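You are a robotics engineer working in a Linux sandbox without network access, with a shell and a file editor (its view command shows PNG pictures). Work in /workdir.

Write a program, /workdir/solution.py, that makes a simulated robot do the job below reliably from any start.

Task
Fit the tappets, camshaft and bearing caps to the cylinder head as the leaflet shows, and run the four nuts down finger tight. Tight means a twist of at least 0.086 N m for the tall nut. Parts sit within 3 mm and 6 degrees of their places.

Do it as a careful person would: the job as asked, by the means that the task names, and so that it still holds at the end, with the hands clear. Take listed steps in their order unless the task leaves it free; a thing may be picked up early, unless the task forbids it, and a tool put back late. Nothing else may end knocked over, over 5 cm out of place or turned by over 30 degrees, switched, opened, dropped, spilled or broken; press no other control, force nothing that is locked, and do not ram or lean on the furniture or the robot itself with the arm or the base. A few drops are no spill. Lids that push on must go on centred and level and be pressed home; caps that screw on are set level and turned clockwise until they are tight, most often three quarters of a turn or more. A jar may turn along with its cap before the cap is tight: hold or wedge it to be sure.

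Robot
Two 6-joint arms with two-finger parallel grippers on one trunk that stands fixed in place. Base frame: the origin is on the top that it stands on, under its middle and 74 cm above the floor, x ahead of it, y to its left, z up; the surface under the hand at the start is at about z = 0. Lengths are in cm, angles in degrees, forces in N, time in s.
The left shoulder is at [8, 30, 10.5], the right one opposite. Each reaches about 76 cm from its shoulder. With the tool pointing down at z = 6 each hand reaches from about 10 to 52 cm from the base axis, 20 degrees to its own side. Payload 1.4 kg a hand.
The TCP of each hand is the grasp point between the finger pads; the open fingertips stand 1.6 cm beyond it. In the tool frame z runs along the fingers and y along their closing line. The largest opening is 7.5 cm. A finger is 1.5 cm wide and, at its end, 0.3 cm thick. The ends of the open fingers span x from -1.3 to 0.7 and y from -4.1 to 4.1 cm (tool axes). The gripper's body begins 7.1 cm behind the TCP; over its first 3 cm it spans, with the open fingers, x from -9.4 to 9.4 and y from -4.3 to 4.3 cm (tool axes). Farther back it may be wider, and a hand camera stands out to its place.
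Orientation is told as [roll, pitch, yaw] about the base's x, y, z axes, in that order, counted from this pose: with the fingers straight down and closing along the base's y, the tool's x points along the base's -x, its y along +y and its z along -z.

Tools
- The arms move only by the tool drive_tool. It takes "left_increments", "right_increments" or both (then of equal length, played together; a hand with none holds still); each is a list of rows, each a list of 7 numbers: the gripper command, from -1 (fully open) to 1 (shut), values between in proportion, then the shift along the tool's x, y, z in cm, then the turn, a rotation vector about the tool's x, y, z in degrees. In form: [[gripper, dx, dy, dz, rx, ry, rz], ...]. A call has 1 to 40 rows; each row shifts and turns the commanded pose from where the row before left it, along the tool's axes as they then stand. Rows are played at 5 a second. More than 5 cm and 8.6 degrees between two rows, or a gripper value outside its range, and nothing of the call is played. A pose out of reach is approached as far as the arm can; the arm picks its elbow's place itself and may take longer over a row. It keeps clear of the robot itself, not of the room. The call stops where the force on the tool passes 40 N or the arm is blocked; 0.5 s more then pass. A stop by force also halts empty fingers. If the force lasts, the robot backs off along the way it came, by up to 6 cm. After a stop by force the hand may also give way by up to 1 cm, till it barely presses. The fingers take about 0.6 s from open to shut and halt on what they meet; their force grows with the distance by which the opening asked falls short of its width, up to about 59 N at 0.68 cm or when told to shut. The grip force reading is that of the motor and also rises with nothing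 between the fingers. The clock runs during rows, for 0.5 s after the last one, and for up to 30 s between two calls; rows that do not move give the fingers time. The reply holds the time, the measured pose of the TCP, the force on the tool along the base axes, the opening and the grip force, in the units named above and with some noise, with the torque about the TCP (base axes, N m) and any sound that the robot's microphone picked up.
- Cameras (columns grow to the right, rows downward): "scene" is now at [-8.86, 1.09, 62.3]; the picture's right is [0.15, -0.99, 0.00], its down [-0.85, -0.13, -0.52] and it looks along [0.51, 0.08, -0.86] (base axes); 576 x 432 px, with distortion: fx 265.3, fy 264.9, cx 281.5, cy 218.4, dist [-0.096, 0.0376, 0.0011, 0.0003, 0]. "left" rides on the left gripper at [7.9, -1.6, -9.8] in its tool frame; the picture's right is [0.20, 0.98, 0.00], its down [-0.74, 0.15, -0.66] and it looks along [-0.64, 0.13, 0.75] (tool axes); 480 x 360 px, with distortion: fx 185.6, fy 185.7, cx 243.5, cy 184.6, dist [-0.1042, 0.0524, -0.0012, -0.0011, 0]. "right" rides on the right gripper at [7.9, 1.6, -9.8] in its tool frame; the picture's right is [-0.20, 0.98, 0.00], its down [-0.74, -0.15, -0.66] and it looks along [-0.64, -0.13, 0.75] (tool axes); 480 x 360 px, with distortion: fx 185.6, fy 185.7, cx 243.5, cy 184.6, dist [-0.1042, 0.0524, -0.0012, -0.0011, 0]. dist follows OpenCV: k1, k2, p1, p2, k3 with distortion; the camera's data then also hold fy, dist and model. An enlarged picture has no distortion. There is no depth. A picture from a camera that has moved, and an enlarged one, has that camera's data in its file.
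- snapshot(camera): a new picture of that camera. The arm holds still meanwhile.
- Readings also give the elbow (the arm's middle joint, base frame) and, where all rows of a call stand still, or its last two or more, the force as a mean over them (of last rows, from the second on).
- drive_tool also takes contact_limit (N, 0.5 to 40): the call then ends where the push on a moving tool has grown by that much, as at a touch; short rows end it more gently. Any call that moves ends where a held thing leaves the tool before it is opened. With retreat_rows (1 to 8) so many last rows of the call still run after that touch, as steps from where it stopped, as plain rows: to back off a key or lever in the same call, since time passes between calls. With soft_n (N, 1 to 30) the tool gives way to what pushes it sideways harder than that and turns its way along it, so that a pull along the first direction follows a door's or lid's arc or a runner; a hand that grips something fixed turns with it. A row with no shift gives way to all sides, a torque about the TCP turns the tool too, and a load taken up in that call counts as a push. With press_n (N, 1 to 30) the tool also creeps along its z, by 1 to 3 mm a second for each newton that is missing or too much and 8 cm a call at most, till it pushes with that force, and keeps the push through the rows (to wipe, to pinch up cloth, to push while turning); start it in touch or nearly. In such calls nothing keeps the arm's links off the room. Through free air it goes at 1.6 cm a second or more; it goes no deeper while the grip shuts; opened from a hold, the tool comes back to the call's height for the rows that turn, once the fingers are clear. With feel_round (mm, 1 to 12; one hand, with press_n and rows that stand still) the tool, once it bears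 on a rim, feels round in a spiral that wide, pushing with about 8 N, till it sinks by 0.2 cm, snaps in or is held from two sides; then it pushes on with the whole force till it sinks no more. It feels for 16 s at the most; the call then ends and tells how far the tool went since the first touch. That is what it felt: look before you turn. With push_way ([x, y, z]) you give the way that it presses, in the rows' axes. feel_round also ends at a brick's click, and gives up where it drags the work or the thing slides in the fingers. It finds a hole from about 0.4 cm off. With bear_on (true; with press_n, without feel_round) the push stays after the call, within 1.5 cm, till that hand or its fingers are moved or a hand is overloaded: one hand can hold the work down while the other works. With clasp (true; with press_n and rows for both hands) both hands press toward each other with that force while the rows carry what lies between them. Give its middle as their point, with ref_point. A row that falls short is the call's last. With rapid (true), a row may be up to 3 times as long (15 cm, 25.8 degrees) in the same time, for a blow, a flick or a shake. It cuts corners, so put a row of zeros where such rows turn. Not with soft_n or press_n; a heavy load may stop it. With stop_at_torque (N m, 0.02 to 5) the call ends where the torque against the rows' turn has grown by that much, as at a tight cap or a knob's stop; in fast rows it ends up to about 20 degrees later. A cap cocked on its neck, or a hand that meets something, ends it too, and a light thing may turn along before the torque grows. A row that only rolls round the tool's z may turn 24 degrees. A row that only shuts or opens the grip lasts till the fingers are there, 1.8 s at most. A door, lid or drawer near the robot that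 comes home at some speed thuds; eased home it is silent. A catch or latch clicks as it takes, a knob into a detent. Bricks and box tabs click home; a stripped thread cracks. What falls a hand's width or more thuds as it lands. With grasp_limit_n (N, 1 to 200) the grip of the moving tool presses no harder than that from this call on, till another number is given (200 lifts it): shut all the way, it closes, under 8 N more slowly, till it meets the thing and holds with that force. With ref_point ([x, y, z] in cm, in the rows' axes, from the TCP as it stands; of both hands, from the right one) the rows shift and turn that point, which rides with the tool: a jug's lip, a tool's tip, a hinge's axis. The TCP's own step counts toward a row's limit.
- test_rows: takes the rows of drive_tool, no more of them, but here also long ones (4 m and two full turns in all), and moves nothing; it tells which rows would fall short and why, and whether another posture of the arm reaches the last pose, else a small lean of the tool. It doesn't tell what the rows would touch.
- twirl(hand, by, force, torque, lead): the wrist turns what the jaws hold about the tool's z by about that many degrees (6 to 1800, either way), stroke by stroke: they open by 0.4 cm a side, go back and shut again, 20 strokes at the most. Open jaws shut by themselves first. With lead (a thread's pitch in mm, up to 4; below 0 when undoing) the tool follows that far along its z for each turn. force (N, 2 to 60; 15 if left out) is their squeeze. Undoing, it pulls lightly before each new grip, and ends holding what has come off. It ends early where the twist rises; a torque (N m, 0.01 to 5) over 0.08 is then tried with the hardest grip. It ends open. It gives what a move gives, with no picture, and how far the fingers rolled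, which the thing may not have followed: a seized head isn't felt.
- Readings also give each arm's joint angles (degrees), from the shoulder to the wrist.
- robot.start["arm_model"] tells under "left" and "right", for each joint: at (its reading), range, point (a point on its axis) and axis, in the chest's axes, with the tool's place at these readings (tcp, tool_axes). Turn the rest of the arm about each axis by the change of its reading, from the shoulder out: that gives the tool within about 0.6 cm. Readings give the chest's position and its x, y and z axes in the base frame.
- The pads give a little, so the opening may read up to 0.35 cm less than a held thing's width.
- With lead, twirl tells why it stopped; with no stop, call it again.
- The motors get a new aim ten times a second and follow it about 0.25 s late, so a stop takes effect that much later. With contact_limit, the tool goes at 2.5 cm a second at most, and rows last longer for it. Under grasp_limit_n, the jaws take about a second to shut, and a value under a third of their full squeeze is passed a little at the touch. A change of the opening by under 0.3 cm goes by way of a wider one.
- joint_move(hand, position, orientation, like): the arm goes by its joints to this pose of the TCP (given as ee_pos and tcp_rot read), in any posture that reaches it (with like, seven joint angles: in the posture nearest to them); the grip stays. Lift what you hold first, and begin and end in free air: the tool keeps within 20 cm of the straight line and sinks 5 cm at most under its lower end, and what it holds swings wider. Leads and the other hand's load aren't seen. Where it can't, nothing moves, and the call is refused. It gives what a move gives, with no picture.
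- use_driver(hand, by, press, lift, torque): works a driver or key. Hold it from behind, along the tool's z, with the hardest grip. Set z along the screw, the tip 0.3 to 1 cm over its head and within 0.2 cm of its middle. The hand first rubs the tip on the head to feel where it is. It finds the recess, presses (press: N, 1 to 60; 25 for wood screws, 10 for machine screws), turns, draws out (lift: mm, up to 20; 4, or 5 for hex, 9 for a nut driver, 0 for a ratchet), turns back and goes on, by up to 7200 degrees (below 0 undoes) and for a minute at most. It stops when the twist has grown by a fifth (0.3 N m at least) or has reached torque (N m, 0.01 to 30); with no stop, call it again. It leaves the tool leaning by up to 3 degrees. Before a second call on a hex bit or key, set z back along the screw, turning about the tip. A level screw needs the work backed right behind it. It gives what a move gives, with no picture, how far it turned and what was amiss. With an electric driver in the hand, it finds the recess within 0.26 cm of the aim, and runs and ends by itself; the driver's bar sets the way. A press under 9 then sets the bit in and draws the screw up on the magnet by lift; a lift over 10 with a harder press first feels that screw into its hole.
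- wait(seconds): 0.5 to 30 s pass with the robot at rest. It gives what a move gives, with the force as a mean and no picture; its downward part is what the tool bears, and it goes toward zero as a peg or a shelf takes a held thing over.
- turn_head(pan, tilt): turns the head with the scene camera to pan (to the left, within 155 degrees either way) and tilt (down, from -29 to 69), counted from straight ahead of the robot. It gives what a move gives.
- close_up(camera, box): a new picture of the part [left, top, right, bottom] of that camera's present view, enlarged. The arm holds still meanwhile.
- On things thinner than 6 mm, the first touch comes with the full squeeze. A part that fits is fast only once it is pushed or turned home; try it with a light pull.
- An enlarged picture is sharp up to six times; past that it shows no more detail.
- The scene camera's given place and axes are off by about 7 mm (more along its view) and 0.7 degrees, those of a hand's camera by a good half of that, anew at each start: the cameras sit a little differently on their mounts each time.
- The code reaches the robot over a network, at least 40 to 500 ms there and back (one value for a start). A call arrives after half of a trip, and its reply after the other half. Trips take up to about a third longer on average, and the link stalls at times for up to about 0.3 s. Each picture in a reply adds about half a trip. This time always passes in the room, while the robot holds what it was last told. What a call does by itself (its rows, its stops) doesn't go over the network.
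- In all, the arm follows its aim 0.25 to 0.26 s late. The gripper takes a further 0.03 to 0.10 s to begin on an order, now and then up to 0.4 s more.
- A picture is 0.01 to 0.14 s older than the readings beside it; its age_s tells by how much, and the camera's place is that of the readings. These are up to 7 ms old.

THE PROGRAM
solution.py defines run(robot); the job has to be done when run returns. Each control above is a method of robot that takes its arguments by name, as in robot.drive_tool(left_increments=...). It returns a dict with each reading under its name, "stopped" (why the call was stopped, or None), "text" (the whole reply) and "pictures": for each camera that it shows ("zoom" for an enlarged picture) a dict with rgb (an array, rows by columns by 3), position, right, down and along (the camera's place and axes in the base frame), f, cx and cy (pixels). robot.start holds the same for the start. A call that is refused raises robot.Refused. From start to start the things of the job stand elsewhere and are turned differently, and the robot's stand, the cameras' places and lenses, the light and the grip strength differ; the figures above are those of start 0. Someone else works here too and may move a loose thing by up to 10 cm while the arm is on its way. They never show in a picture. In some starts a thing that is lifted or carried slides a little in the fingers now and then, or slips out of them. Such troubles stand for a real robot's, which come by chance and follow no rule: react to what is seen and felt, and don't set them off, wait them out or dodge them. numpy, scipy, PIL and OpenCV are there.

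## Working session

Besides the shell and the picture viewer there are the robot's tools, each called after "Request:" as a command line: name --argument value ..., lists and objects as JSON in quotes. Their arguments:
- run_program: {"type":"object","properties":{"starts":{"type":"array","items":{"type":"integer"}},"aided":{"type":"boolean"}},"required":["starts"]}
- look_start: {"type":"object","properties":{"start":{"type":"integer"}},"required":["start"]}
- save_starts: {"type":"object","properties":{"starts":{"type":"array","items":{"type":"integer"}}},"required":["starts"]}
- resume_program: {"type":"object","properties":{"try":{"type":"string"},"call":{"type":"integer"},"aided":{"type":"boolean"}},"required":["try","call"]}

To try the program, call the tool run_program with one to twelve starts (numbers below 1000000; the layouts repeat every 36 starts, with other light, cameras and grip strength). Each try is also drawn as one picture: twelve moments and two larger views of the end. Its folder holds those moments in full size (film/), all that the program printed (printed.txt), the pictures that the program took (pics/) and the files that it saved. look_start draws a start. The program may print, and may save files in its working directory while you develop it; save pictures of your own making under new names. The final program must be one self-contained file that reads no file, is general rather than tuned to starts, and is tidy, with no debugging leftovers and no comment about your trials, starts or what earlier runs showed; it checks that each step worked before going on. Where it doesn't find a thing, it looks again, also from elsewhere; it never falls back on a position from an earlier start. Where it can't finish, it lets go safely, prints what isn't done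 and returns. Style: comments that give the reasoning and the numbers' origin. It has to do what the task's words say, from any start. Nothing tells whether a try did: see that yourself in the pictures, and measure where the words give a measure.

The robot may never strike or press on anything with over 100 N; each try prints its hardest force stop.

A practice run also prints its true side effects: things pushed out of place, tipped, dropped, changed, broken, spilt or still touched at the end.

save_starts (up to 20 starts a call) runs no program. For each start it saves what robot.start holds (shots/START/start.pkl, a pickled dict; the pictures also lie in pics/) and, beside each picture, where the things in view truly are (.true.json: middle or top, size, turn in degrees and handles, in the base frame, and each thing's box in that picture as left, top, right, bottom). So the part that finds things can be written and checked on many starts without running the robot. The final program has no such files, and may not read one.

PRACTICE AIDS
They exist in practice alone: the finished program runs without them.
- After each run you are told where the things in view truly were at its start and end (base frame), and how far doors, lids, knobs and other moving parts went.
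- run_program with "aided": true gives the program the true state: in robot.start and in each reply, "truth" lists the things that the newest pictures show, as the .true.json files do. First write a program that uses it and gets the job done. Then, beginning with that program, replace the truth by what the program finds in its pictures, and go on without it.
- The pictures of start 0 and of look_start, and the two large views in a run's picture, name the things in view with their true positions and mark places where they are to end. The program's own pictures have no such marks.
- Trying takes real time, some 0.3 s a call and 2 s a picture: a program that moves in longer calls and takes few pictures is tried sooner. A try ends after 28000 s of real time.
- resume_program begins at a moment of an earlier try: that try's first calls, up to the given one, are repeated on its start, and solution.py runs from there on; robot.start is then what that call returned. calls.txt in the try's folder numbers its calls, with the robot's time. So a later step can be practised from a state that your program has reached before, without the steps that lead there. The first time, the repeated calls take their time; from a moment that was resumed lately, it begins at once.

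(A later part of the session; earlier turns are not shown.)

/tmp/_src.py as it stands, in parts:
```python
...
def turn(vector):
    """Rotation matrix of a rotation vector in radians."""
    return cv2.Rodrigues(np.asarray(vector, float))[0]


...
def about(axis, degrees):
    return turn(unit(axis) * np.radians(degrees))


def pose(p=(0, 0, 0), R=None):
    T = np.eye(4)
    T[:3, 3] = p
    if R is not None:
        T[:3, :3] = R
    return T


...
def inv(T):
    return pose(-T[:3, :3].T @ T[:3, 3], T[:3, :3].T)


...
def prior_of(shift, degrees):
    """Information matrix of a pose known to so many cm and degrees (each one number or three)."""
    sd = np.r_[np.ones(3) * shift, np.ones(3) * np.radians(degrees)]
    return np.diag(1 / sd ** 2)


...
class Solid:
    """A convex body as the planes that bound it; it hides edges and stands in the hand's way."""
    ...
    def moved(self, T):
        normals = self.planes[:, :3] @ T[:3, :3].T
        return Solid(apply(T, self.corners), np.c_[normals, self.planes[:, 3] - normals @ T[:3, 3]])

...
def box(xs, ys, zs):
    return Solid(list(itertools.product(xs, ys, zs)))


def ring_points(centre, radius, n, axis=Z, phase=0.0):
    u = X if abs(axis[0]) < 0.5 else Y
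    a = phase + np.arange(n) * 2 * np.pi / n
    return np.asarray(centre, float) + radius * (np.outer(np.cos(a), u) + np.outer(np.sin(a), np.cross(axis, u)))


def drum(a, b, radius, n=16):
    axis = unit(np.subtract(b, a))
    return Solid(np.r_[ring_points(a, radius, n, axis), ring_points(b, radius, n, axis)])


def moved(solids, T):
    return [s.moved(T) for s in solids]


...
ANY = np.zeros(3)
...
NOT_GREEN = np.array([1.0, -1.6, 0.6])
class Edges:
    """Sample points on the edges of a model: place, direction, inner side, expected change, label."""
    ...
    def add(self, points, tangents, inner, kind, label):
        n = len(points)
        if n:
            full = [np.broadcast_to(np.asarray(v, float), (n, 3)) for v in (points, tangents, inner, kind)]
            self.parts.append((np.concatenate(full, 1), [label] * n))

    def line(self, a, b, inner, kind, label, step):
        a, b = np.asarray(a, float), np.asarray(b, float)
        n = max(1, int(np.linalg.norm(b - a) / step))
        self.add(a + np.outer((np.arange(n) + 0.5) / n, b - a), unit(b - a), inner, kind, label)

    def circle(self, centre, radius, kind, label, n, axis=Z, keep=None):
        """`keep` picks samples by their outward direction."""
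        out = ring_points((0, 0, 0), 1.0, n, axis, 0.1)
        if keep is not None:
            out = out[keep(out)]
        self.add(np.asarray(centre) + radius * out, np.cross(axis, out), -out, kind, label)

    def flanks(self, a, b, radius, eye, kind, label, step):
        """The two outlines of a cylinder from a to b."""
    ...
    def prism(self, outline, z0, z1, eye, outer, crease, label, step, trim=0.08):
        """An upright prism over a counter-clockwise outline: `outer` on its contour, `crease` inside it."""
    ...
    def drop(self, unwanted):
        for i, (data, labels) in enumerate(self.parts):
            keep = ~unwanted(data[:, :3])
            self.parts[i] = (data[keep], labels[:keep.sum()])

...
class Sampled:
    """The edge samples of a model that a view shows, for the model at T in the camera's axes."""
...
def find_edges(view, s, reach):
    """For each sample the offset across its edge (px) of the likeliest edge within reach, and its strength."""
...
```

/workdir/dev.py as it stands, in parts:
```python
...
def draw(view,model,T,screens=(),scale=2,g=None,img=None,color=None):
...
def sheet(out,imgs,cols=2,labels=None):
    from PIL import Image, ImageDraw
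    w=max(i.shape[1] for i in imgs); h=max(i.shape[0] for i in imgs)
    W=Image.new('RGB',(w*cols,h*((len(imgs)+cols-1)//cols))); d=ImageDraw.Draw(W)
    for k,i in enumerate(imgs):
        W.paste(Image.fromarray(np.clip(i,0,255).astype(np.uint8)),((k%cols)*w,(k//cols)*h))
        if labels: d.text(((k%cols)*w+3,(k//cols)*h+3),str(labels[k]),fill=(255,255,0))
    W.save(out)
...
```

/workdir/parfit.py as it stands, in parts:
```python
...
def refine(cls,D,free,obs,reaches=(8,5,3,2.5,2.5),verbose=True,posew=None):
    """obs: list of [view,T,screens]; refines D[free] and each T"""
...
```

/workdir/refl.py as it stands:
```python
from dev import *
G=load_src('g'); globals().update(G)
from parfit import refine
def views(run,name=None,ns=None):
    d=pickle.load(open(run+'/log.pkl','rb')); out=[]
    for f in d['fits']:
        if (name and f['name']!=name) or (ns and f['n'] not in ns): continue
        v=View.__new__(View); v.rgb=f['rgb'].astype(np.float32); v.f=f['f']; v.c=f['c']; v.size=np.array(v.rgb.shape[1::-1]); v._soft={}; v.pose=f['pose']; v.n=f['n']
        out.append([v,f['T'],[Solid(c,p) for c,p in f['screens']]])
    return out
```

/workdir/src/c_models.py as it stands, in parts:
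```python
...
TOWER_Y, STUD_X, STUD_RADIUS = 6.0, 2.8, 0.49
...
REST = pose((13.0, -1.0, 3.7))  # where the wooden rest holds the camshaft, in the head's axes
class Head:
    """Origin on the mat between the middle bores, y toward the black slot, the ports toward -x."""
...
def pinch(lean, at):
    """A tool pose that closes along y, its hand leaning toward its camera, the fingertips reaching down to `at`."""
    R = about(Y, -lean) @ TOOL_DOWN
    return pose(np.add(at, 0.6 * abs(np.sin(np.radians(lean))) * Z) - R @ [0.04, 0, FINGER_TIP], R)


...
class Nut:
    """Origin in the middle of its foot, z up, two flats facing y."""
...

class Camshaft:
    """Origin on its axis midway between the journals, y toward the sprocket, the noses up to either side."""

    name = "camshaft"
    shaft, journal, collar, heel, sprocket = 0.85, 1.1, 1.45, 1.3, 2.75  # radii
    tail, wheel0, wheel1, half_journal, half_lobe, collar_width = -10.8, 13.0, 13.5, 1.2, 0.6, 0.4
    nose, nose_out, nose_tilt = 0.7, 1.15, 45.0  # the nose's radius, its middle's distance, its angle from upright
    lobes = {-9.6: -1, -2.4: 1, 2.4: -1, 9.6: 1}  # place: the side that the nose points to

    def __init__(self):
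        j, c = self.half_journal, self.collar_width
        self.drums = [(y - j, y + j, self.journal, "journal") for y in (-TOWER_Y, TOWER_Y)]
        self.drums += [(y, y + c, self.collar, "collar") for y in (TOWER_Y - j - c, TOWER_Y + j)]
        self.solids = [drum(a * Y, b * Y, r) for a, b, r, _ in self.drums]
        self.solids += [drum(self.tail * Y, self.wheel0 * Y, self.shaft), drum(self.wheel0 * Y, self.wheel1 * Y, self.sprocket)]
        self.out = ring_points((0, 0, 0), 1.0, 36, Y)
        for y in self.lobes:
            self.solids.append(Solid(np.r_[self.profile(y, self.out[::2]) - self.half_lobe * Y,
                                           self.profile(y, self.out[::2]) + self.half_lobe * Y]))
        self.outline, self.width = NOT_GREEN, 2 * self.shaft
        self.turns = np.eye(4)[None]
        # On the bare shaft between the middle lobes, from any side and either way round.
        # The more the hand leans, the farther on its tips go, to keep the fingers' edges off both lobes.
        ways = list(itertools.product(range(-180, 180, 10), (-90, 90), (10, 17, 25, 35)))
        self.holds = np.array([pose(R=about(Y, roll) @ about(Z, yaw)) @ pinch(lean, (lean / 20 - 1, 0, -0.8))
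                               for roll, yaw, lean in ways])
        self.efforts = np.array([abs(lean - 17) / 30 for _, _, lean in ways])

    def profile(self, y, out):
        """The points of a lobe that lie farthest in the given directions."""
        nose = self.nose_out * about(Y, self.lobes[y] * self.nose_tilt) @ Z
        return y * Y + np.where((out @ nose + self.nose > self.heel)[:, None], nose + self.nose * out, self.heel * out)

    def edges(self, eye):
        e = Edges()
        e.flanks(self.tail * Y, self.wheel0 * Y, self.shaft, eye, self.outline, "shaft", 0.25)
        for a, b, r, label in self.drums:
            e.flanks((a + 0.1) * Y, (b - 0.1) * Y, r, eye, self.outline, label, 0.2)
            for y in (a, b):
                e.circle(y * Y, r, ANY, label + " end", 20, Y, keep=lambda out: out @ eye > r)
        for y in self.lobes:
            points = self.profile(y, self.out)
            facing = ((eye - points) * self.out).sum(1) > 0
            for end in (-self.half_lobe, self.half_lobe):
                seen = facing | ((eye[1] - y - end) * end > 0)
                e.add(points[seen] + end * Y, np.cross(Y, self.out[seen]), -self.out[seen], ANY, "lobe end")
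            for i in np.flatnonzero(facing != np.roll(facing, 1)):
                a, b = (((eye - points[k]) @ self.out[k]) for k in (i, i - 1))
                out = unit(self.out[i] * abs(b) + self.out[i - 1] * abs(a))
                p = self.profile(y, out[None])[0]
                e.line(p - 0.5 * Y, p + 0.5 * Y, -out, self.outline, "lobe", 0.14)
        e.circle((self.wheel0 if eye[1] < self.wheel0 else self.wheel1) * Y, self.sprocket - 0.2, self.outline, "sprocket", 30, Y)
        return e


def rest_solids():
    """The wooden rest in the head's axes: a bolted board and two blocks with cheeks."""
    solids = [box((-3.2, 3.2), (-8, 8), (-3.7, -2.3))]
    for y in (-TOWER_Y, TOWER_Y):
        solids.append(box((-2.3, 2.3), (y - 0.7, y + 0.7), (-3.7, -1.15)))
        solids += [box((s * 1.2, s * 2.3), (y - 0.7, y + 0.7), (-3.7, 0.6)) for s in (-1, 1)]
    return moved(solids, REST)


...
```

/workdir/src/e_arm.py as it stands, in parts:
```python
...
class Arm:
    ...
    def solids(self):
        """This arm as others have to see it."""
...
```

```bash
cd /workdir && sed -n '2,10p;27,200p' runs/012_start0/printed.txt | cut -c1-190 | head -82; python3 - <<'EOF'
import pickle
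d=pickle.load(open('/workdir/runs/012_start0/log.pkl','rb'))
print([(f['n'],f['name'][:3]) for f in d['fits']])
EOF
```

```text
71 views
   17 look camshaft  0.41 218 [-0.19  0.26 -0.41] [ 1.02 -0.04 -0.29]
   19 look camshaft  0.54 435 [-0.20 -0.21 -0.07] [-0.46  0.01 -0.55]
   21 look camshaft  0.75 485 [-0.02  0.02 -0.15] [-0.03  0.01 -0.12]
   23 look camshaft  0.60 477 [-0.24  0.06 -0.10] [-0.06 -0.02  0.43]
   25 look camshaft  0.71 462 [ 0.05  0.01 -0.29] [-0.04 -0.02  0.14]
   27 look camshaft  0.69 404 [-0.23  0.19 -0.18] [ 0.05  0.01 -0.14]
   29 look camshaft  0.56 428 [-0.17  0.19 -0.33] [ 0.55 -0.03  0.45]
plan cap left hold 11 cost 1.58 2 [-62.16  -6.23 133.65  44.03  93.14  19.87] [-32.79  13.66  88.97  69.51  86.20 -31.42]
   51 seat [ 32.78  11.22  11.79] err [-0.00 -0.03 -0.04] [ 0.47 -0.37  0.04] F [ 3.90 -2.70  1.30] M [ 0.12  0.09 -0.02] op 2.13 59.3 []
   52 head seen 0.88 282 [-0.10 -0.06 -0.06] part off [ 0.03  0.04 -0.02] [-0.47 -0.39 -0.08]
   53 open [ 32.79  11.22  11.78] err  [ 0.00  0.00  0.00] F [-0.10  0.40  0.40] M [ 0.01 -0.05 -0.04] op 3.04 0.1 []
   54 away [ 32.77  11.24  14.85] err [-0.02  0.02  0.07] [ 0.04 -0.04 -0.02] F [-3.40  1.30 -2.50] M [ 0.01 -0.07  0.04] op 3.04 0.1 []
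   55 look cap  0.82 186 [ 0.08  0.08 -0.17] [ 2.09 -0.69 -0.02]
   truth [('bearing ', [31.0, 11.3, 10.9], 90.0, 0)]
plan nut left hold 0 cost 1.96 1 [  3.24 -27.24 147.88  49.87  78.15 -53.64] [-40.06  -1.19  98.89  67.06  95.63  20.42]
[np.float64(-24.27862875491556), np.float64(0.6994037189716096), np.float64(8.75832674465056), np.float64(16.25079003829967), np.float64(20.94369780504242), np.float64(21.605756258787338), n
   58 look nut  0.78 94 [-0.02  0.19  0.05] [ 0.71 -0.31 -0.17]
   60 look nut  0.75 94 [-0.03 -0.03 -0.01] [ 0.72 -0.27 -0.36]
   61 down [ 20.86  30.84   2.05] err [-0.29  0.00  0.03] [-0.61  0.35  0.05] F [ 1.00  1.30  3.50] M [-0.08  0.10  0.02] op 3.33 0.2 []
   62 look nut  0.79 94 [-0.04 -0.03  0.01] [ 0.79 -0.31  0.09]
   63 shut [ 20.92  30.87   2.02] err [-0.23  0.04 -0.00] [-0.46  0.15  0.24] F [-0.90 -0.20  4.00] M [-0.02  0.07  0.01] op 1.61 59.3 []
   64 look nut held 0.73 51 [-0.05  0.01 -0.00] [-0.39 -1.06 -0.34]
      held vs planned [-0.00 -0.04 -0.01] [-0.93  1.21  0.01]
   65 lifted [ 20.94  30.89   5.17] err [-0.04  0.01  0.16] [ 0.14 -0.26 -0.06] F [-0.20  0.20 -3.70] M [ 0.02 -0.07  0.00] op 1.61 58.9 []
   66 look nut held 0.71 51 [-0.02 -0.01  0.01] [-0.20  0.14 -0.27]
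      held vs planned [-0.02 -0.04  0.01] [-1.19  1.07 -0.20]
   68 head seen 0.87 358 [-0.04 -0.05 -0.04] part off [-0.20 -0.09  1.94] [-0.03  0.29 -0.06]
   69 look nut held 0.70 51 [-0.02  0.00  0.01] [ 0.90  0.85  0.22]
      held vs planned [-0.00 -0.01  0.02] [-0.26  0.23 -0.23]
   71 head seen 0.90 329 [ 0.01 -0.02 -0.00] part off [-0.18  0.05  0.50] [ 1.17  1.14  0.13]
   75 hover after 4 [ 27.82  11.18  15.54] err [-0.00 -0.06  0.19] [ 0.08  0.06  0.06] F [ 3.30 -2.30  2.00] M [ 0.02  0.02 -0.07] op 1.61 59.3 []
   76 head seen 0.88 347 [-0.06 -0.09 -0.02] part off [ 0.04  0.02  0.62] [-0.03  0.10 -0.06]
   77 set [ 27.79  11.19  14.52] err [-0.03 -0.05 -0.43] [ 0.03  0.16 -0.03] F [ 1.90 -1.00  1.60] M [-0.16  0.13 -0.04] op 1.61 59.3 []
   78 head seen 0.91 320 [-0.06 -0.06 -0.01] part off [-0.01 -0.02 -0.41] [-0.10  0.24 -0.00]
   79 look nut held 0.70 51 [-0.01  0.00 -0.00] [ 0.13  0.16  0.08]
   truth [('tall nut', [28.2, 11.3, 13.3], -149.0, 0)]
   80 stroke 0 [ 28.35  11.51  14.47] err [ 0.01 -0.04  0.02] [ 0.07 -0.24 -0.02] F [-4.30  0.90 -3.60] M [-0.11 -0.15  0.09] op 1.61 59.1 []
      lag [ 0.12  0.50 -0.33  0.19  0.13  0.26]
   81 look nut held 0.69 51 [-0.02 -0.00  0.00] [-0.03  0.13  0.23]
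   truth [('tall nut', [28.2, 11.3, 13.2], 91.0, 0)]
   83 back [ 27.75  11.33  14.35] err [-0.07  0.09 -0.05] [-0.41 -0.01 -0.02] F [-3.20  4.60 -4.00] M [-0.14 -0.05 -0.12] op 2.62 0.1 []
   84 shut [ 27.81  11.21  14.37] err  [ 0.00  0.00  0.00] F [-3.00  2.70  0.50] M [-0.19 -0.03 -0.06] op 1.68 14.9 []
   85 stroke 1 [ 28.35  11.50  14.32] err [ 0.01 -0.05  0.07] [-0.37  0.16 -0.11] F [-3.60  2.00 -0.10] M [-0.06  0.01  0.06] op 1.68 14.8 []
      lag [ 0.23  0.82 -0.54  0.54  0.61  0.74]
   86 look nut held 0.69 53 [-0.02 -0.01  0.13] [ 0.40  0.32  1.55]
   truth [('tall nut', [28.2, 11.3, 13.2], -30.0, 0)]
   88 back [ 27.78  11.25  14.26] err [-0.04  0.01  0.03] [-0.11  0.20 -0.02] F [-0.70  2.70 -1.60] M [-0.03  0.00 -0.10] op 2.55 0.2 []
   89 shut [ 27.75  11.19  14.24] err  [ 0.00  0.00  0.00] F [-1.50  2.20  0.60] M [-0.13 -0.04 -0.03] op 1.68 15.8 []
   90 stroke 2 [ 28.33  11.53  14.19] err [ 0.00 -0.02  0.12] [-0.37  0.16 -0.11] F [-5.60  3.00 -0.10] M [-0.02 -0.14  0.13] op 1.68 16.2 []
      lag [ 0.20  0.87 -0.50  0.43  0.61  0.71]
   91 look nut held 0.71 53 [ 0.02 -0.01  0.18] [-0.27 -0.29  0.27]
   truth [('tall nut', [28.2, 11.3, 13.1], -150.0, 0)]
   93 back [ 27.78  11.25  14.11] err [-0.04  0.01 -0.03] [-0.19  0.10  0.08] F [-3.50  5.60 -5.40] M [-0.06 -0.02 -0.11] op 2.55 0.1 []
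   94 shut [ 27.79  11.21  14.11] err  [ 0.00  0.00  0.00] F [-2.90  2.50  0.70] M [-0.17 -0.08 -0.04] op 1.68 16.0 []
   95 stroke 3 [ 28.33  11.51  14.06] err [-0.01 -0.04  0.06] [-0.14  0.26 -0.01] F [-3.90  0.40 -0.70] M [ 0.01 -0.04  0.09] op 1.68 16.2 []
      lag [ 0.28  0.67 -0.41  0.32  0.68  0.63]
   96 look nut held 0.70 54 [-0.01 -0.01  0.29] [-0.22 -0.31  0.29]
   truth [('tall nut', [28.2, 11.3, 13.1], 91.0, 0)]
   98 back [ 27.75  11.30  13.91] err [-0.07  0.06 -0.03] [-0.21  0.10 -0.02] F [-2.90  5.00 -4.70] M [-0.13 -0.04 -0.09] op 2.55 0.0 []
   99 shut [ 27.79  11.21  13.92] err  [ 0.00  0.00  0.00] F [-2.30  2.90  0.70] M [-0.14 -0.01 -0.01] op 1.68 15.8 []
   100 stroke 4 [ 28.27  11.45  13.88] err [-0.07 -0.11  0.08] [-0.30  0.46  0.19] F [-5.50  2.50 -1.30] M [-0.03  0.03  0.11] op 1.68 16.1 []
      lag [ 0.60  0.83 -0.54  0.49  0.91  0.79]
   101 look nut held 0.70 53 [ 0.00 -0.00  0.43] [-0.26 -0.52 -0.12]
   truth [('tall nut', [28.2, 11.3, 13.0], -30.0, 0)]
   103 back [ 27.79  11.26  13.73] err [-0.03  0.02 -0.07] [-0.44  0.09 -0.12] F [-2.10  1.50 -1.20] M [ 0.04  0.03 -0.08] op 2.55 0.1 []
   104 shut [ 27.78  11.20  13.74] err  [ 0.00  0.00  0.00] F [-2.00  3.40  0.40] M [-0.23 -0.14 -0.06] op 1.68 16.8 []
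   105 stroke 5 [ 28.27  11.44  13.68] err [-0.06 -0.12  0.04] [-0.32  0.16  0.09] F [-2.50  1.60 -0.40] M [-0.02  0.00  0.06] op 1.68 16.5 []
      lag [ 0.42  0.85 -0.66  0.63  0.61  0.73]
   106 look nut held 0.71 52 [-0.00 -0.01  0.56] [ 0.52 -0.74  1.33]
   truth [('tall nut', [28.2, 11.3, 13.0], -149.0, 0)]
   108 back [ 27.78  11.26  13.60] err [-0.04  0.02 -0.02] [-0.51  0.09 -0.02] F [-4.30  5.30 -4.80] M [-0.08 -0.03 -0.10] op 2.55 0.0 []
   109 shut [ 27.79  11.20  13.60] err  [ 0.00  0.00  0.00] F [-2.40  1.80 -0.20] M [-0.14 -0.02  0.00] op 1.68 16.4 []
   110 stroke 6 [ 28.28  11.48  13.54] err [-0.05 -0.08  0.07] [-0.31  0.05  0.08] F [-4.00  1.50 -0.40] M [ 0.02  0.00  0.09] op 1.68 16.1 []
      lag [ 0.29  0.89 -0.62  0.52  0.50  0.60]
   111 look nut held 0.43 52 [ 0.15  0.05  0.28] [ 0.13  0.31  1.79]
   truth [('bearing ', [31.0, 11.3, 10.9], 90.0, 0), ('tall nut', [28.2, 11.3, 13.0], 91.0, 0)]
   113 back [ 27.74  11.31  13.41] err [-0.08  0.07 -0.07] [-0.43  0.09  0.27] F [-2.00  3.40 -2.90] M [-0.07  0.01 -0.08] op 2.55 0.1 []
   114 shut [ 27.79  11.18  13.49] err  [ 0.00  0.00  0.00] F [-1.60  3.30  0.20] M [-0.11 -0.07 -0.03] op 1.68 16.1 []
   115 stroke 7 [ 28.32  11.50  13.47] err [-0.01 -0.06  0.14] [-0.59  0.06 -0.21] F [ 0.30 -2.00  1.20] M [ 0.07  0.10  0.10] op 1.68 16.4 []
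      lag [ 0.23  1.05 -0.63  0.65  0.56  0.91]
   116 look nut held 0.37 57 [ 0.25 -0.28  0.33] [ 0.07 -0.04 -4.01]
[(8, 'hea'), (10, 'hea'), (12, 'hea'), (14, 'hea'), (17, 'cam'), (19, 'cam'), (21, 'cam'), (23, 'cam'), (25, 'cam'), (27, 'cam'), (29, 'cam'), (32, 'cap'), (34, 'cap'), (36, 'cap'), (38, 'cap'), (40, 'cap'), (42, 'hea'), (43, 'cap'), (45, 'hea'), (50, 'hea'), (52, 'hea'), (55, 'cap'), (58, 'nut'), (60, 'nut'), (62, 'nut'), (64, 'nut'), (66, 'nut'), (68, 'hea'), (69, 'nut'), (71, 'hea'), (76, 'hea'), (78, 'hea'), (79, 'nut'), (81, 'nut'), (86, 'nut'), (91, 'nut'), (96, 'nut'), (101, 'nut'), (106, 'nut'), (111, 'nut'), (116, 'nut'), (122, 'nut')]
```

```bash
cd /workdir && cat > t8.py <<'EOF'
from refl import *
import cv2
imgs=[];L=[]
for v,T,scr in views('runs/012_start0','camshaft',(17,19,21,23,25,29)):
    imgs.append(cv2.resize(v.rgb,None,fx=1.6,fy=1.6,interpolation=cv2.INTER_CUBIC)); L.append(f'{v.n} eye {inv(T)[:3,3]}')
sheet('v/a.png',imgs,2,L)
EOF
python3 t8.py
```

```text
(no output)
```

View /workdir/v/a.png

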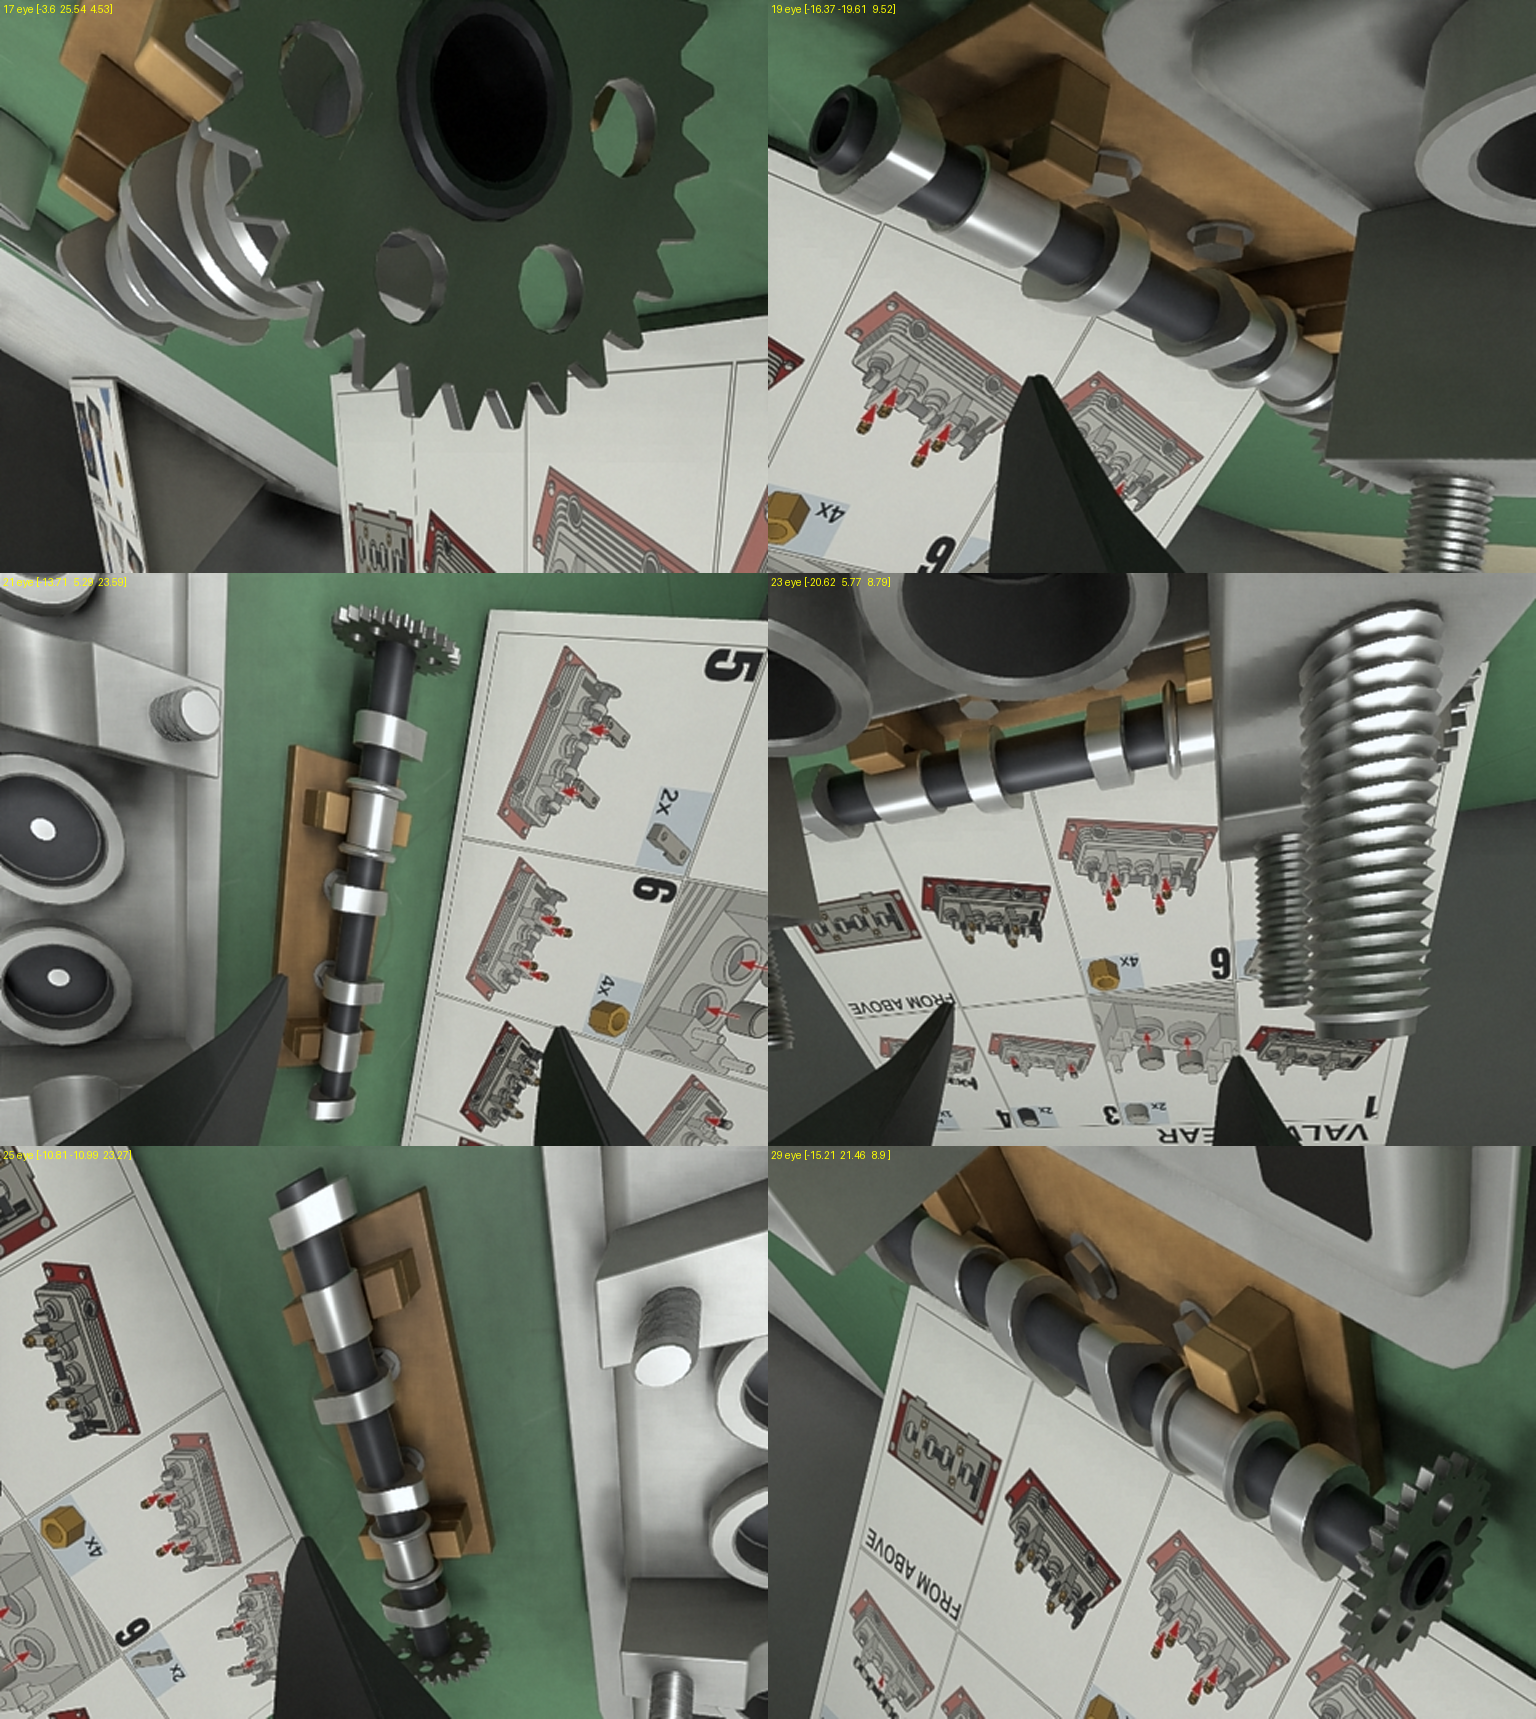

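```bash
cd /workdir && cat > t10.py <<'EOF'
from refl import *
import cv2
class PC:
    def __init__(s,D):
        s.D=D
        s.solids=[drum(D['tail']*Y,13.5*Y,D['shaft']),drum(D['w0']*Y,D['w1']*Y,2.45)]
        s.solids+=[drum((y-1.1)*Y,(y+1.1)*Y,D['j']) for y in (-6,6)]
        s.solids+=[drum((6+k*1.25)*Y,(6+k*1.5)*Y,1.42) for k in (-1,1)]
        for i in range(4):
            p,o=s.prof(i); s.solids.append(Solid(np.r_[p[::2]-0.57*Y,p[::2]+0.57*Y]))
    def prof(s,i):
        D=s.D; y=(-9.6,-2.4,2.4,9.6)[i]; h,n,d=D['heel'],D['nose'],D['out']
        f=np.arccos((h-n)/d)
        ah=np.linspace(f,2*np.pi-f,22); an=np.linspace(-f,f,9)
        u=lambda a: np.c_[np.sin(a),0*a,np.cos(a)]
        H=h*u(ah); N=d*Z+n*u(an)
        P=np.r_[H,np.linspace(H[-1],N[0],5)[1:-1],N,np.linspace(N[-1],H[0],5)[1:-1]]
        O=np.r_[u(ah),u(np.full(3,-f)),u(an),u(np.full(3,f))]
        R=turn(Y*D[f'a{i}'])
        return y*Y+P@R.T,O@R.T
    def edges(s,eye):
        D=s.D; e=Edges()
        e.flanks(-10.6*Y,12.8*Y,D['shaft'],eye,ANY,'shaft',0.3)
        near=lambda out: out@eye>1.6
        e.flanks(-7.0*Y,-5.0*Y,D['j'],eye,ANY,'journal',0.21); e.flanks(5.0*Y,7.0*Y,D['j'],eye,ANY,'journal',0.21)
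        for k in (-1,1):
            e.circle((-6+k*D['jh'])*Y,D['j'],ANY,'j end',24,Y,keep=near)
            e.circle((6+k*D['c1'])*Y,D['cr'],ANY,'collar out',24,Y,keep=near)
            e.circle((6+k*D['c0'])*Y,D['cr'],ANY,'collar in',24,Y,keep=near)
        e.circle(D['tail']*Y,D['shaft'],ANY,'tail',20,Y,keep=near)
        for i in range(4):
            p,o=s.prof(i); y=p[0,1]
            facing=((eye-p)*o).sum(1)>0
            for k in (-1,1):
                seen=facing|((eye[1]-y)*k>0.6)
                e.add(p[seen]+k*D['hl']*Y,np.cross(Y,o[seen]),-o[seen],ANY,f'lobe{i}')
            for j in np.flatnonzero(facing!=np.roll(facing,1)):
                a,b=(((eye-p[k])@o[k]) for k in (j,j-1)); w=abs(b)/(abs(a)+abs(b))
                e.line(w*p[j]+(1-w)*p[j-1]-0.45*Y,w*p[j]+(1-w)*p[j-1]+0.45*Y,-o[j],ANY,f'lobe side{i}',0.149)
        yy=D['w1'] if eye[1]>13.2 else D['w0']
        for k in range(6):
            e.circle(yy*Y+D['hd']*turn(Y*(D['ha']+k*np.pi/3))@Z,D['hr'],ANY,'hole',10,Y)
        return e
obs=views('runs/012_start0','camshaft',(19,21,23,25,27,29))+views('runs/011_start0','camshaft',(18,20,22,24,26,31,46))
H=Head()
for o in obs[:6]: o[2]=o[2]+moved(H.solids,o[1]@inv(REST))
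for o in obs: o.append(prior_of(1,(1,0.02,1)))
best=None
D0=dict(shaft=0.85,tail=-10.8,w0=13.0,w1=13.4,j=1.1,jh=1.15,c0=1.33,c1=1.47,cr=1.45,heel=1.3,nose=0.55,out=1.35,hl=0.6,hd=1.7,hr=0.38,ha=0.5,a0=-0.7,a1=0.9,a2=-0.9,a3=0.7)
# coarse angles
for i in range(4):
    sc=[]
    for a in range(-120,121,10):
        m=PC({**D0,f'a{i}':np.radians(a)}); t=0
        for v,T,scr,_ in obs:
            s=Sampled(v,m,T,scr); off,found=find_edges(v,s,4); k=np.char.endswith(s.labels,str(i))
            t+=(np.clip(found/0.6,0,1)*np.exp(-0.5*(off/2)**2)-0.4)[k].sum()
        sc.append((round(t),a))
    print(i,sorted(sc)[::-1][:5]); D0[f'a{i}']=np.radians(max(sc)[1])
D=refine(PC,D0,[k for k in D0 if k not in ('w0','w1','hd','hr','ha')],obs,reaches=(8,6,5,4,3,2.5,2.5))
print([round(np.degrees(D[f'a{i}']),1) for i in range(4)])
pickle.dump((D,[o[1] for o in obs]),open('/tmp/cam.pkl','wb'))
sheet('v/a.png',[draw(o[0],PC(D),o[1],o[2],1.7,G) for o in [obs[k] for k in (0,5,8,11)]],2)
EOF
python3 t10.py
```

```text
0 [(226, -70), (208, -60), (197, -80), (186, -50), (179, 120)]
1 [(308, 70), (275, 60), (251, 80), (228, 50), (224, 90)]
2 [(352, -70), (291, -60), (260, -80), (244, -50), (214, -90)]
3 [(131, 60), (110, 70), (107, 50), (100, 40), (85, 30)]
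shaft=0.886(0.003), tail=-10.822(0.020), j=1.099(0.003), jh=1.207(0.010), c0=1.371(0.008), c1=1.457(0.005), cr=1.464(0.005), heel=1.341(0.003), nose=0.543(0.018), out=1.394(0.021), hl=0.602(0.003), a0=-1.213(0.013), a1=1.204(0.011), a2=-1.230(0.007), a3=1.184(0.011)
  shaft          n=621 found=0.98 str=0.75 med=-0.04 mad=0.55
  journal        n=401 found=0.99 str=0.76 med=-0.07 mad=0.26
  j end          n=229 found=1.00 str=0.84 med=0.24 mad=0.35
  collar out     n=268 found=0.97 str=0.75 med=0.01 mad=0.35
  collar in      n=269 found=0.99 str=0.75 med=-0.31 mad=0.84
  tail           n=31 found=1.00 str=0.77 med=0.04 mad=0.36
  lobe0          n=320 found=0.99 str=0.79 med=0.02 mad=0.22
  lobe side0     n=99 found=1.00 str=0.78 med=0.02 mad=0.42
  lobe1          n=485 found=1.00 str=0.78 med=0.00 mad=0.19
  lobe side1     n=113 found=0.97 str=0.75 med=-0.29 mad=0.42
  lobe2          n=609 found=1.00 str=0.80 med=0.06 mad=0.26
  lobe side2     n=156 found=1.00 str=0.77 med=-0.30 mad=0.56
  lobe3          n=312 found=0.95 str=0.79 med=0.07 mad=0.24
  lobe side3     n=81 found=1.00 str=0.79 med=-0.13 mad=0.25
  hole           n=211 found=0.75 str=0.55 med=-0.39 mad=1.18
[np.float64(-69.5), np.float64(69.0), np.float64(-70.4), np.float64(67.8)]
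```

View /workdir/v/a.png

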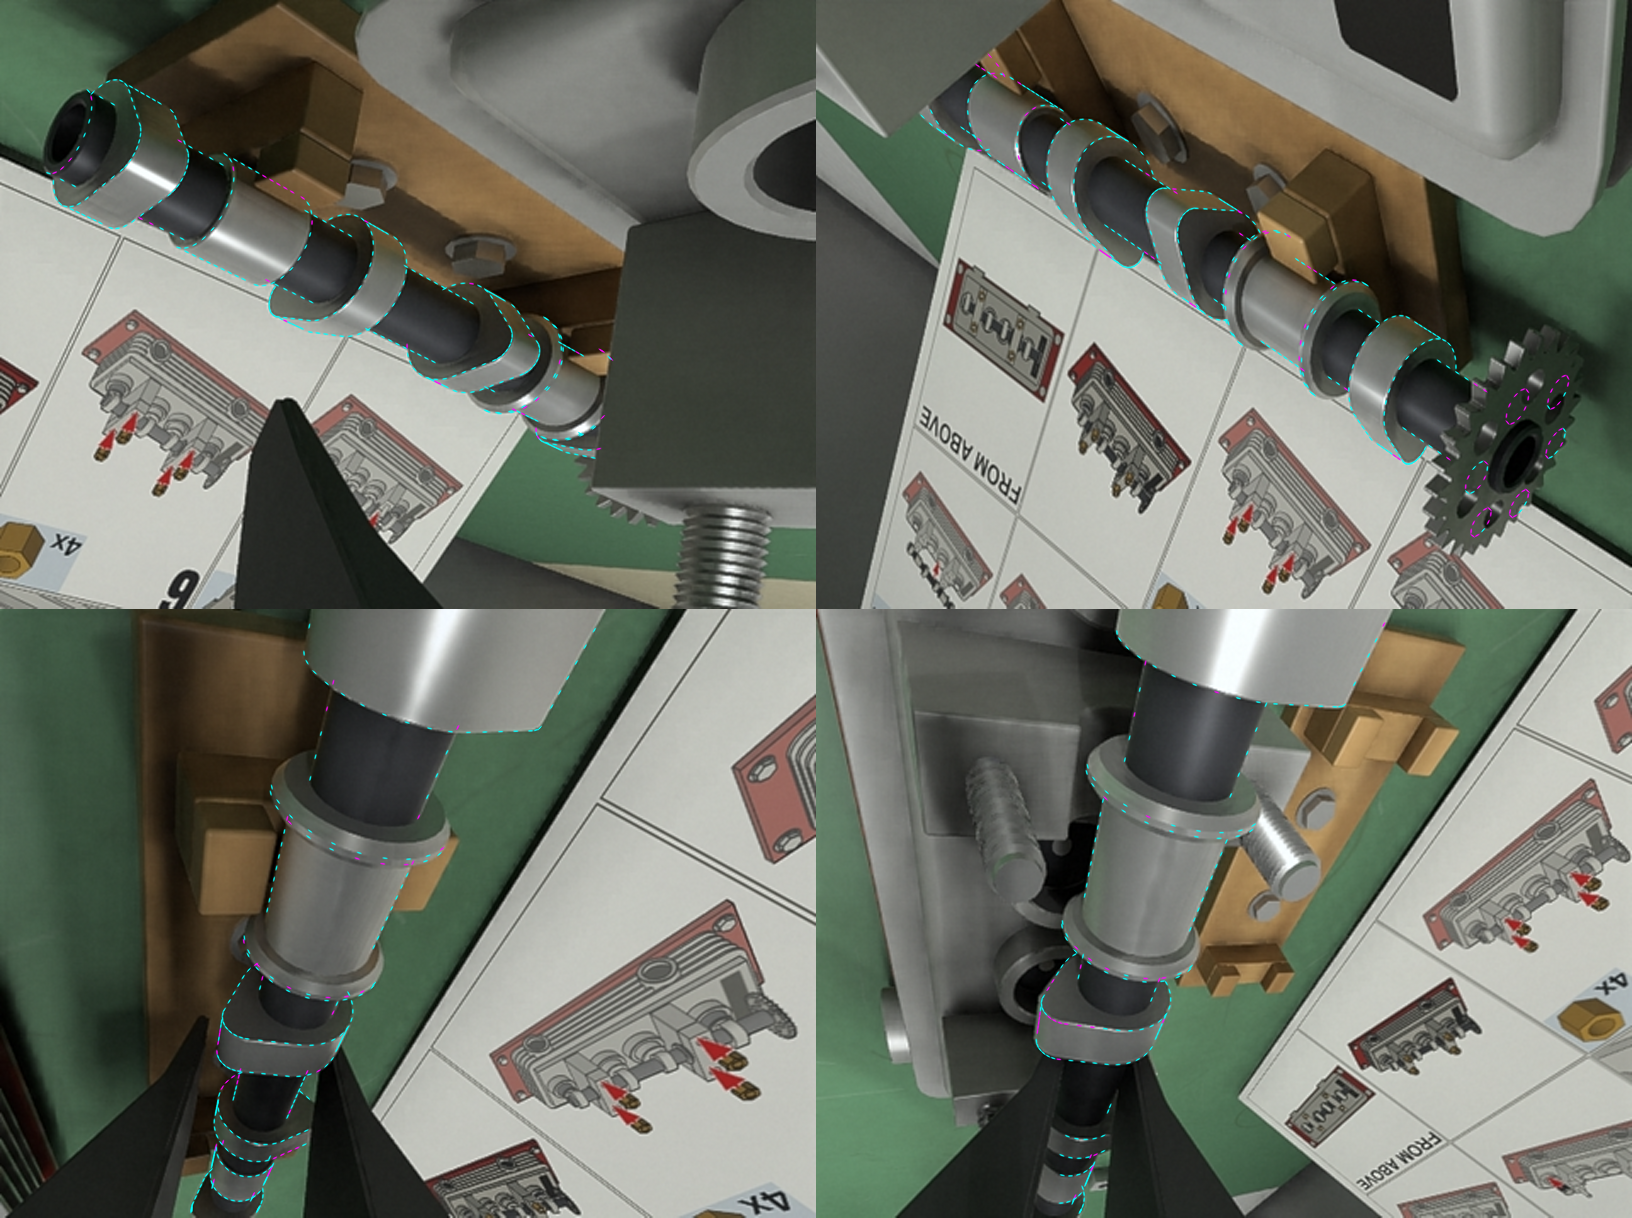

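```bash
cd /workdir && python3 - <<'EOF'
p='src/c_models.py'; s=open(p).read()
a=s.index('class Camshaft:'); b=s.index('def rest_solids')
s=s[:a]+'''class Camshaft:
    """Origin on its axis midway between the journals, y toward the sprocket, the noses up to either side."""

    name = "camshaft"
    shaft, journal, collar, heel, sprocket = 0.89, 1.1, 1.465, 1.345, 2.75  # radii
    tail, wheel, half_journal, half_lobe, collar_out = -10.85, (12.75, 13.25), 1.2, 0.6, 1.41
    nose, nose_out = 0.55, 1.39  # the radius of a lobe's nose, and its middle's distance from the axis
    lobes = {-9.6: -70, -2.4: 70, 2.4: -70, 9.6: 70}  # place: the nose's angle from upright

    def __init__(self):
        self.solids = [drum(self.tail * Y, 13.4 * Y, self.shaft), drum(*np.outer(self.wheel, Y), self.sprocket)]
        self.solids += [drum((y - self.half_journal) * Y, (y + self.half_journal) * Y, self.journal) for y in (-TOWER_Y, TOWER_Y)]
        self.collars = [TOWER_Y - self.collar_out, TOWER_Y + self.collar_out]
        self.solids += [drum((y - 0.12) * Y, (y + 0.12) * Y, self.collar - 0.03) for y in self.collars]
        self.profiles = [self.profile(y, angle) for y, angle in self.lobes.items()]
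        self.solids += [Solid(np.r_[p[::2] - self.half_lobe * Y, p[::2] + self.half_lobe * Y]) for p, _ in self.profiles]
        self.outline, self.width = NOT_GREEN, 2 * self.shaft
        self.turns = np.eye(4)[None]
        # On the bare shaft between the middle lobes, from any side and either way round.
        # The more the hand leans, the farther on its tips go, to keep the fingers' edges off both lobes.
        ways = list(itertools.product(range(-180, 180, 10), (-90, 90), (10, 17, 25, 35)))
        self.holds = np.array([pose(R=about(Y, roll) @ about(Z, yaw)) @ pinch(lean, (lean / 20 - 1, 0, -0.8))
                               for roll, yaw, lean in ways])
        self.efforts = np.array([abs(lean - 17) / 30 for _, _, lean in ways])

    def profile(self, y, angle):
        """Points round a lobe and their outward directions: heel, flank, nose, flank."""
        flank = np.arccos((self.heel - self.nose) / self.nose_out)
        angles = np.r_[np.linspace(flank, 2 * np.pi - flank, 22), [-flank] * 3, np.linspace(-flank, flank, 8), [flank] * 3]
        out = np.c_[np.sin(angles), 0 * angles, np.cos(angles)]
        share = np.r_[[0] * 22, 0.25, 0.5, 0.75, [1] * 8, 0.75, 0.5, 0.25][:, None]
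        points = (1 - share) * self.heel * out + share * (self.nose_out * Z + self.nose * out)
        return y * Y + points @ about(Y, angle).T, out @ about(Y, angle).T

    def edges(self, eye):
        e = Edges()

        def facing(out):
            return out @ eye > self.collar

        e.flanks((self.tail + 0.2) * Y, self.wheel[0] * Y, self.shaft, eye, self.outline, "shaft", 0.3)
        for y in (-TOWER_Y, TOWER_Y):
            e.flanks((y - 1) * Y, (y + 1) * Y, self.journal, eye, self.outline, "journal", 0.2)
        for side in (-1, 1):
            e.circle((side * self.half_journal - TOWER_Y) * Y, self.journal, ANY, "journal end", 24, Y, facing)
        for y in self.collars:
            e.circle((y + 0.045 * np.sign(y - eye[1])) * Y, self.collar, ANY, "collar", 30, Y, facing)
        for points, out in self.profiles:
            lit = ((eye - points) * out).sum(1)
            for end in (-self.half_lobe, self.half_lobe):
                seen = (lit > 0) | ((eye[1] - points[0, 1] - end) * end > 0)
                e.add(points[seen] + end * Y, np.cross(Y, out[seen]), -out[seen], ANY, "lobe end")
            for i in np.flatnonzero(lit * np.roll(lit, 1) < 0):
                p = (points[i] * lit[i - 1] - points[i - 1] * lit[i]) / (lit[i - 1] - lit[i])
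                e.line(p - 0.45 * Y, p + 0.45 * Y, -out[i], self.outline, "lobe side", 0.149)
        return e


'''+s[b:]
open(p,'w').write(s)
EOF
cat > t11.py <<'EOF'
from refl import *
class PCap(Cap):
    def __init__(s,D):
        s.D=D; s.solids=[box((-4.05,4.05),(-1.05,1.05),(0.05,1.75))]
    def edges(s,eye):
        D=s.D; a,b=D['a'],D['b']; e=Edges()
        e.prism([(-a,-b),(a,-b),(a,b),(-a,b)],D['z0'],1.79,eye,ANY,ANY,'block',0.23,0.2)
        e.drop(lambda p:(np.abs(p[:,0])<1.3)&(p[:,2]<0.2))
        if abs(eye[1])>1.1: e.circle((0,np.sign(eye[1])*b,D['az']),D['arch'],ANY,'arch',36,Y,keep=lambda o:o[:,2]>0.1)
        for x in (-1,1): e.circle((x*2.8,0,1.8),D['hole'],ANY,'hole',20)
        return e
class PNut:
    def __init__(s,D):
        s.D=D; s.solids=Nut().solids
    def edges(s,eye):
        D=s.D; e=Edges(); c=ring_points((0,0,0),D['af']/np.sqrt(3),6)
        e.prism(c[:,:2],D['z0'],D['z1'],eye,ANY,ANY,'hex',0.125,0.1)
        e.circle(1.4*Z,D['hole'],ANY,'hole',24)
        return e
imgs=[]
obs=views('runs/012_start0','cap')+views('runs/011_start0','cap')
for o in obs: o.append(prior_of(0.5,1))
D=refine(PCap,dict(a=4.09,b=1.09,z0=0.01,az=0.0,arch=1.16,hole=0.56),['a','b','z0','arch','hole'],obs,reaches=(6,4,3,2.5,2.5))
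imgs+=[draw(o[0],PCap(D),o[1],o[2],1.6,G) for o in (obs[1],obs[5])]
obs=views('runs/012_start0','nut',(58,60,62,64,66,69,79,81,86))
for o in obs: o.append(prior_of(0.5,1))
D=refine(PNut,dict(af=1.7,z0=0.0,z1=1.4,hole=0.5),['z0','z1','hole'],obs,reaches=(6,4,3,2.5,2.5))
imgs+=[draw(o[0],PNut(D),o[1],o[2],1.6,G) for o in (obs[2],obs[6])]
class Rest:
    solids=[]
    def edges(s,eye):
        e=Edges()
        for so in rest_solids():
            c=so.corners
            for a,b in itertools.combinations(c,2):
                if (np.abs(a-b)>1e-6).sum()==1: e.line(a,b,X,ANY,'r',0.3)
        return e
for k,(v,T,scr) in enumerate(views('runs/012_start0','camshaft',(19,25))):
    imgs.append(draw(v,Rest(),pickle.load(open('/tmp/cam.pkl','rb'))[1][(0,3)[k]]@inv(REST),[],1.6,G))
sheet('v/a.png',imgs,2)
EOF
python3 t11.py
```

```text
a=4.052(0.004), b=1.093(0.003), z0=0.010(0.300), arch=1.115(0.030), hole=0.548(0.002)
  block crease   n=458 found=1.00 str=0.83 med=-0.02 mad=0.33
  block          n=983 found=0.97 str=0.75 med=-0.01 mad=0.24
  arch           n=192 found=1.00 str=0.87 med=0.11 mad=0.24
  hole           n=560 found=0.98 str=0.84 med=0.01 mad=0.12
z0=-0.002(0.008), z1=1.403(0.002), hole=0.528(0.002)
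  hex            n=290 found=1.00 str=0.79 med=0.02 mad=0.09
  hex crease     n=116 found=0.99 str=0.71 med=-0.03 mad=0.12
  hole           n=216 found=1.00 str=0.84 med=-0.01 mad=0.06
```

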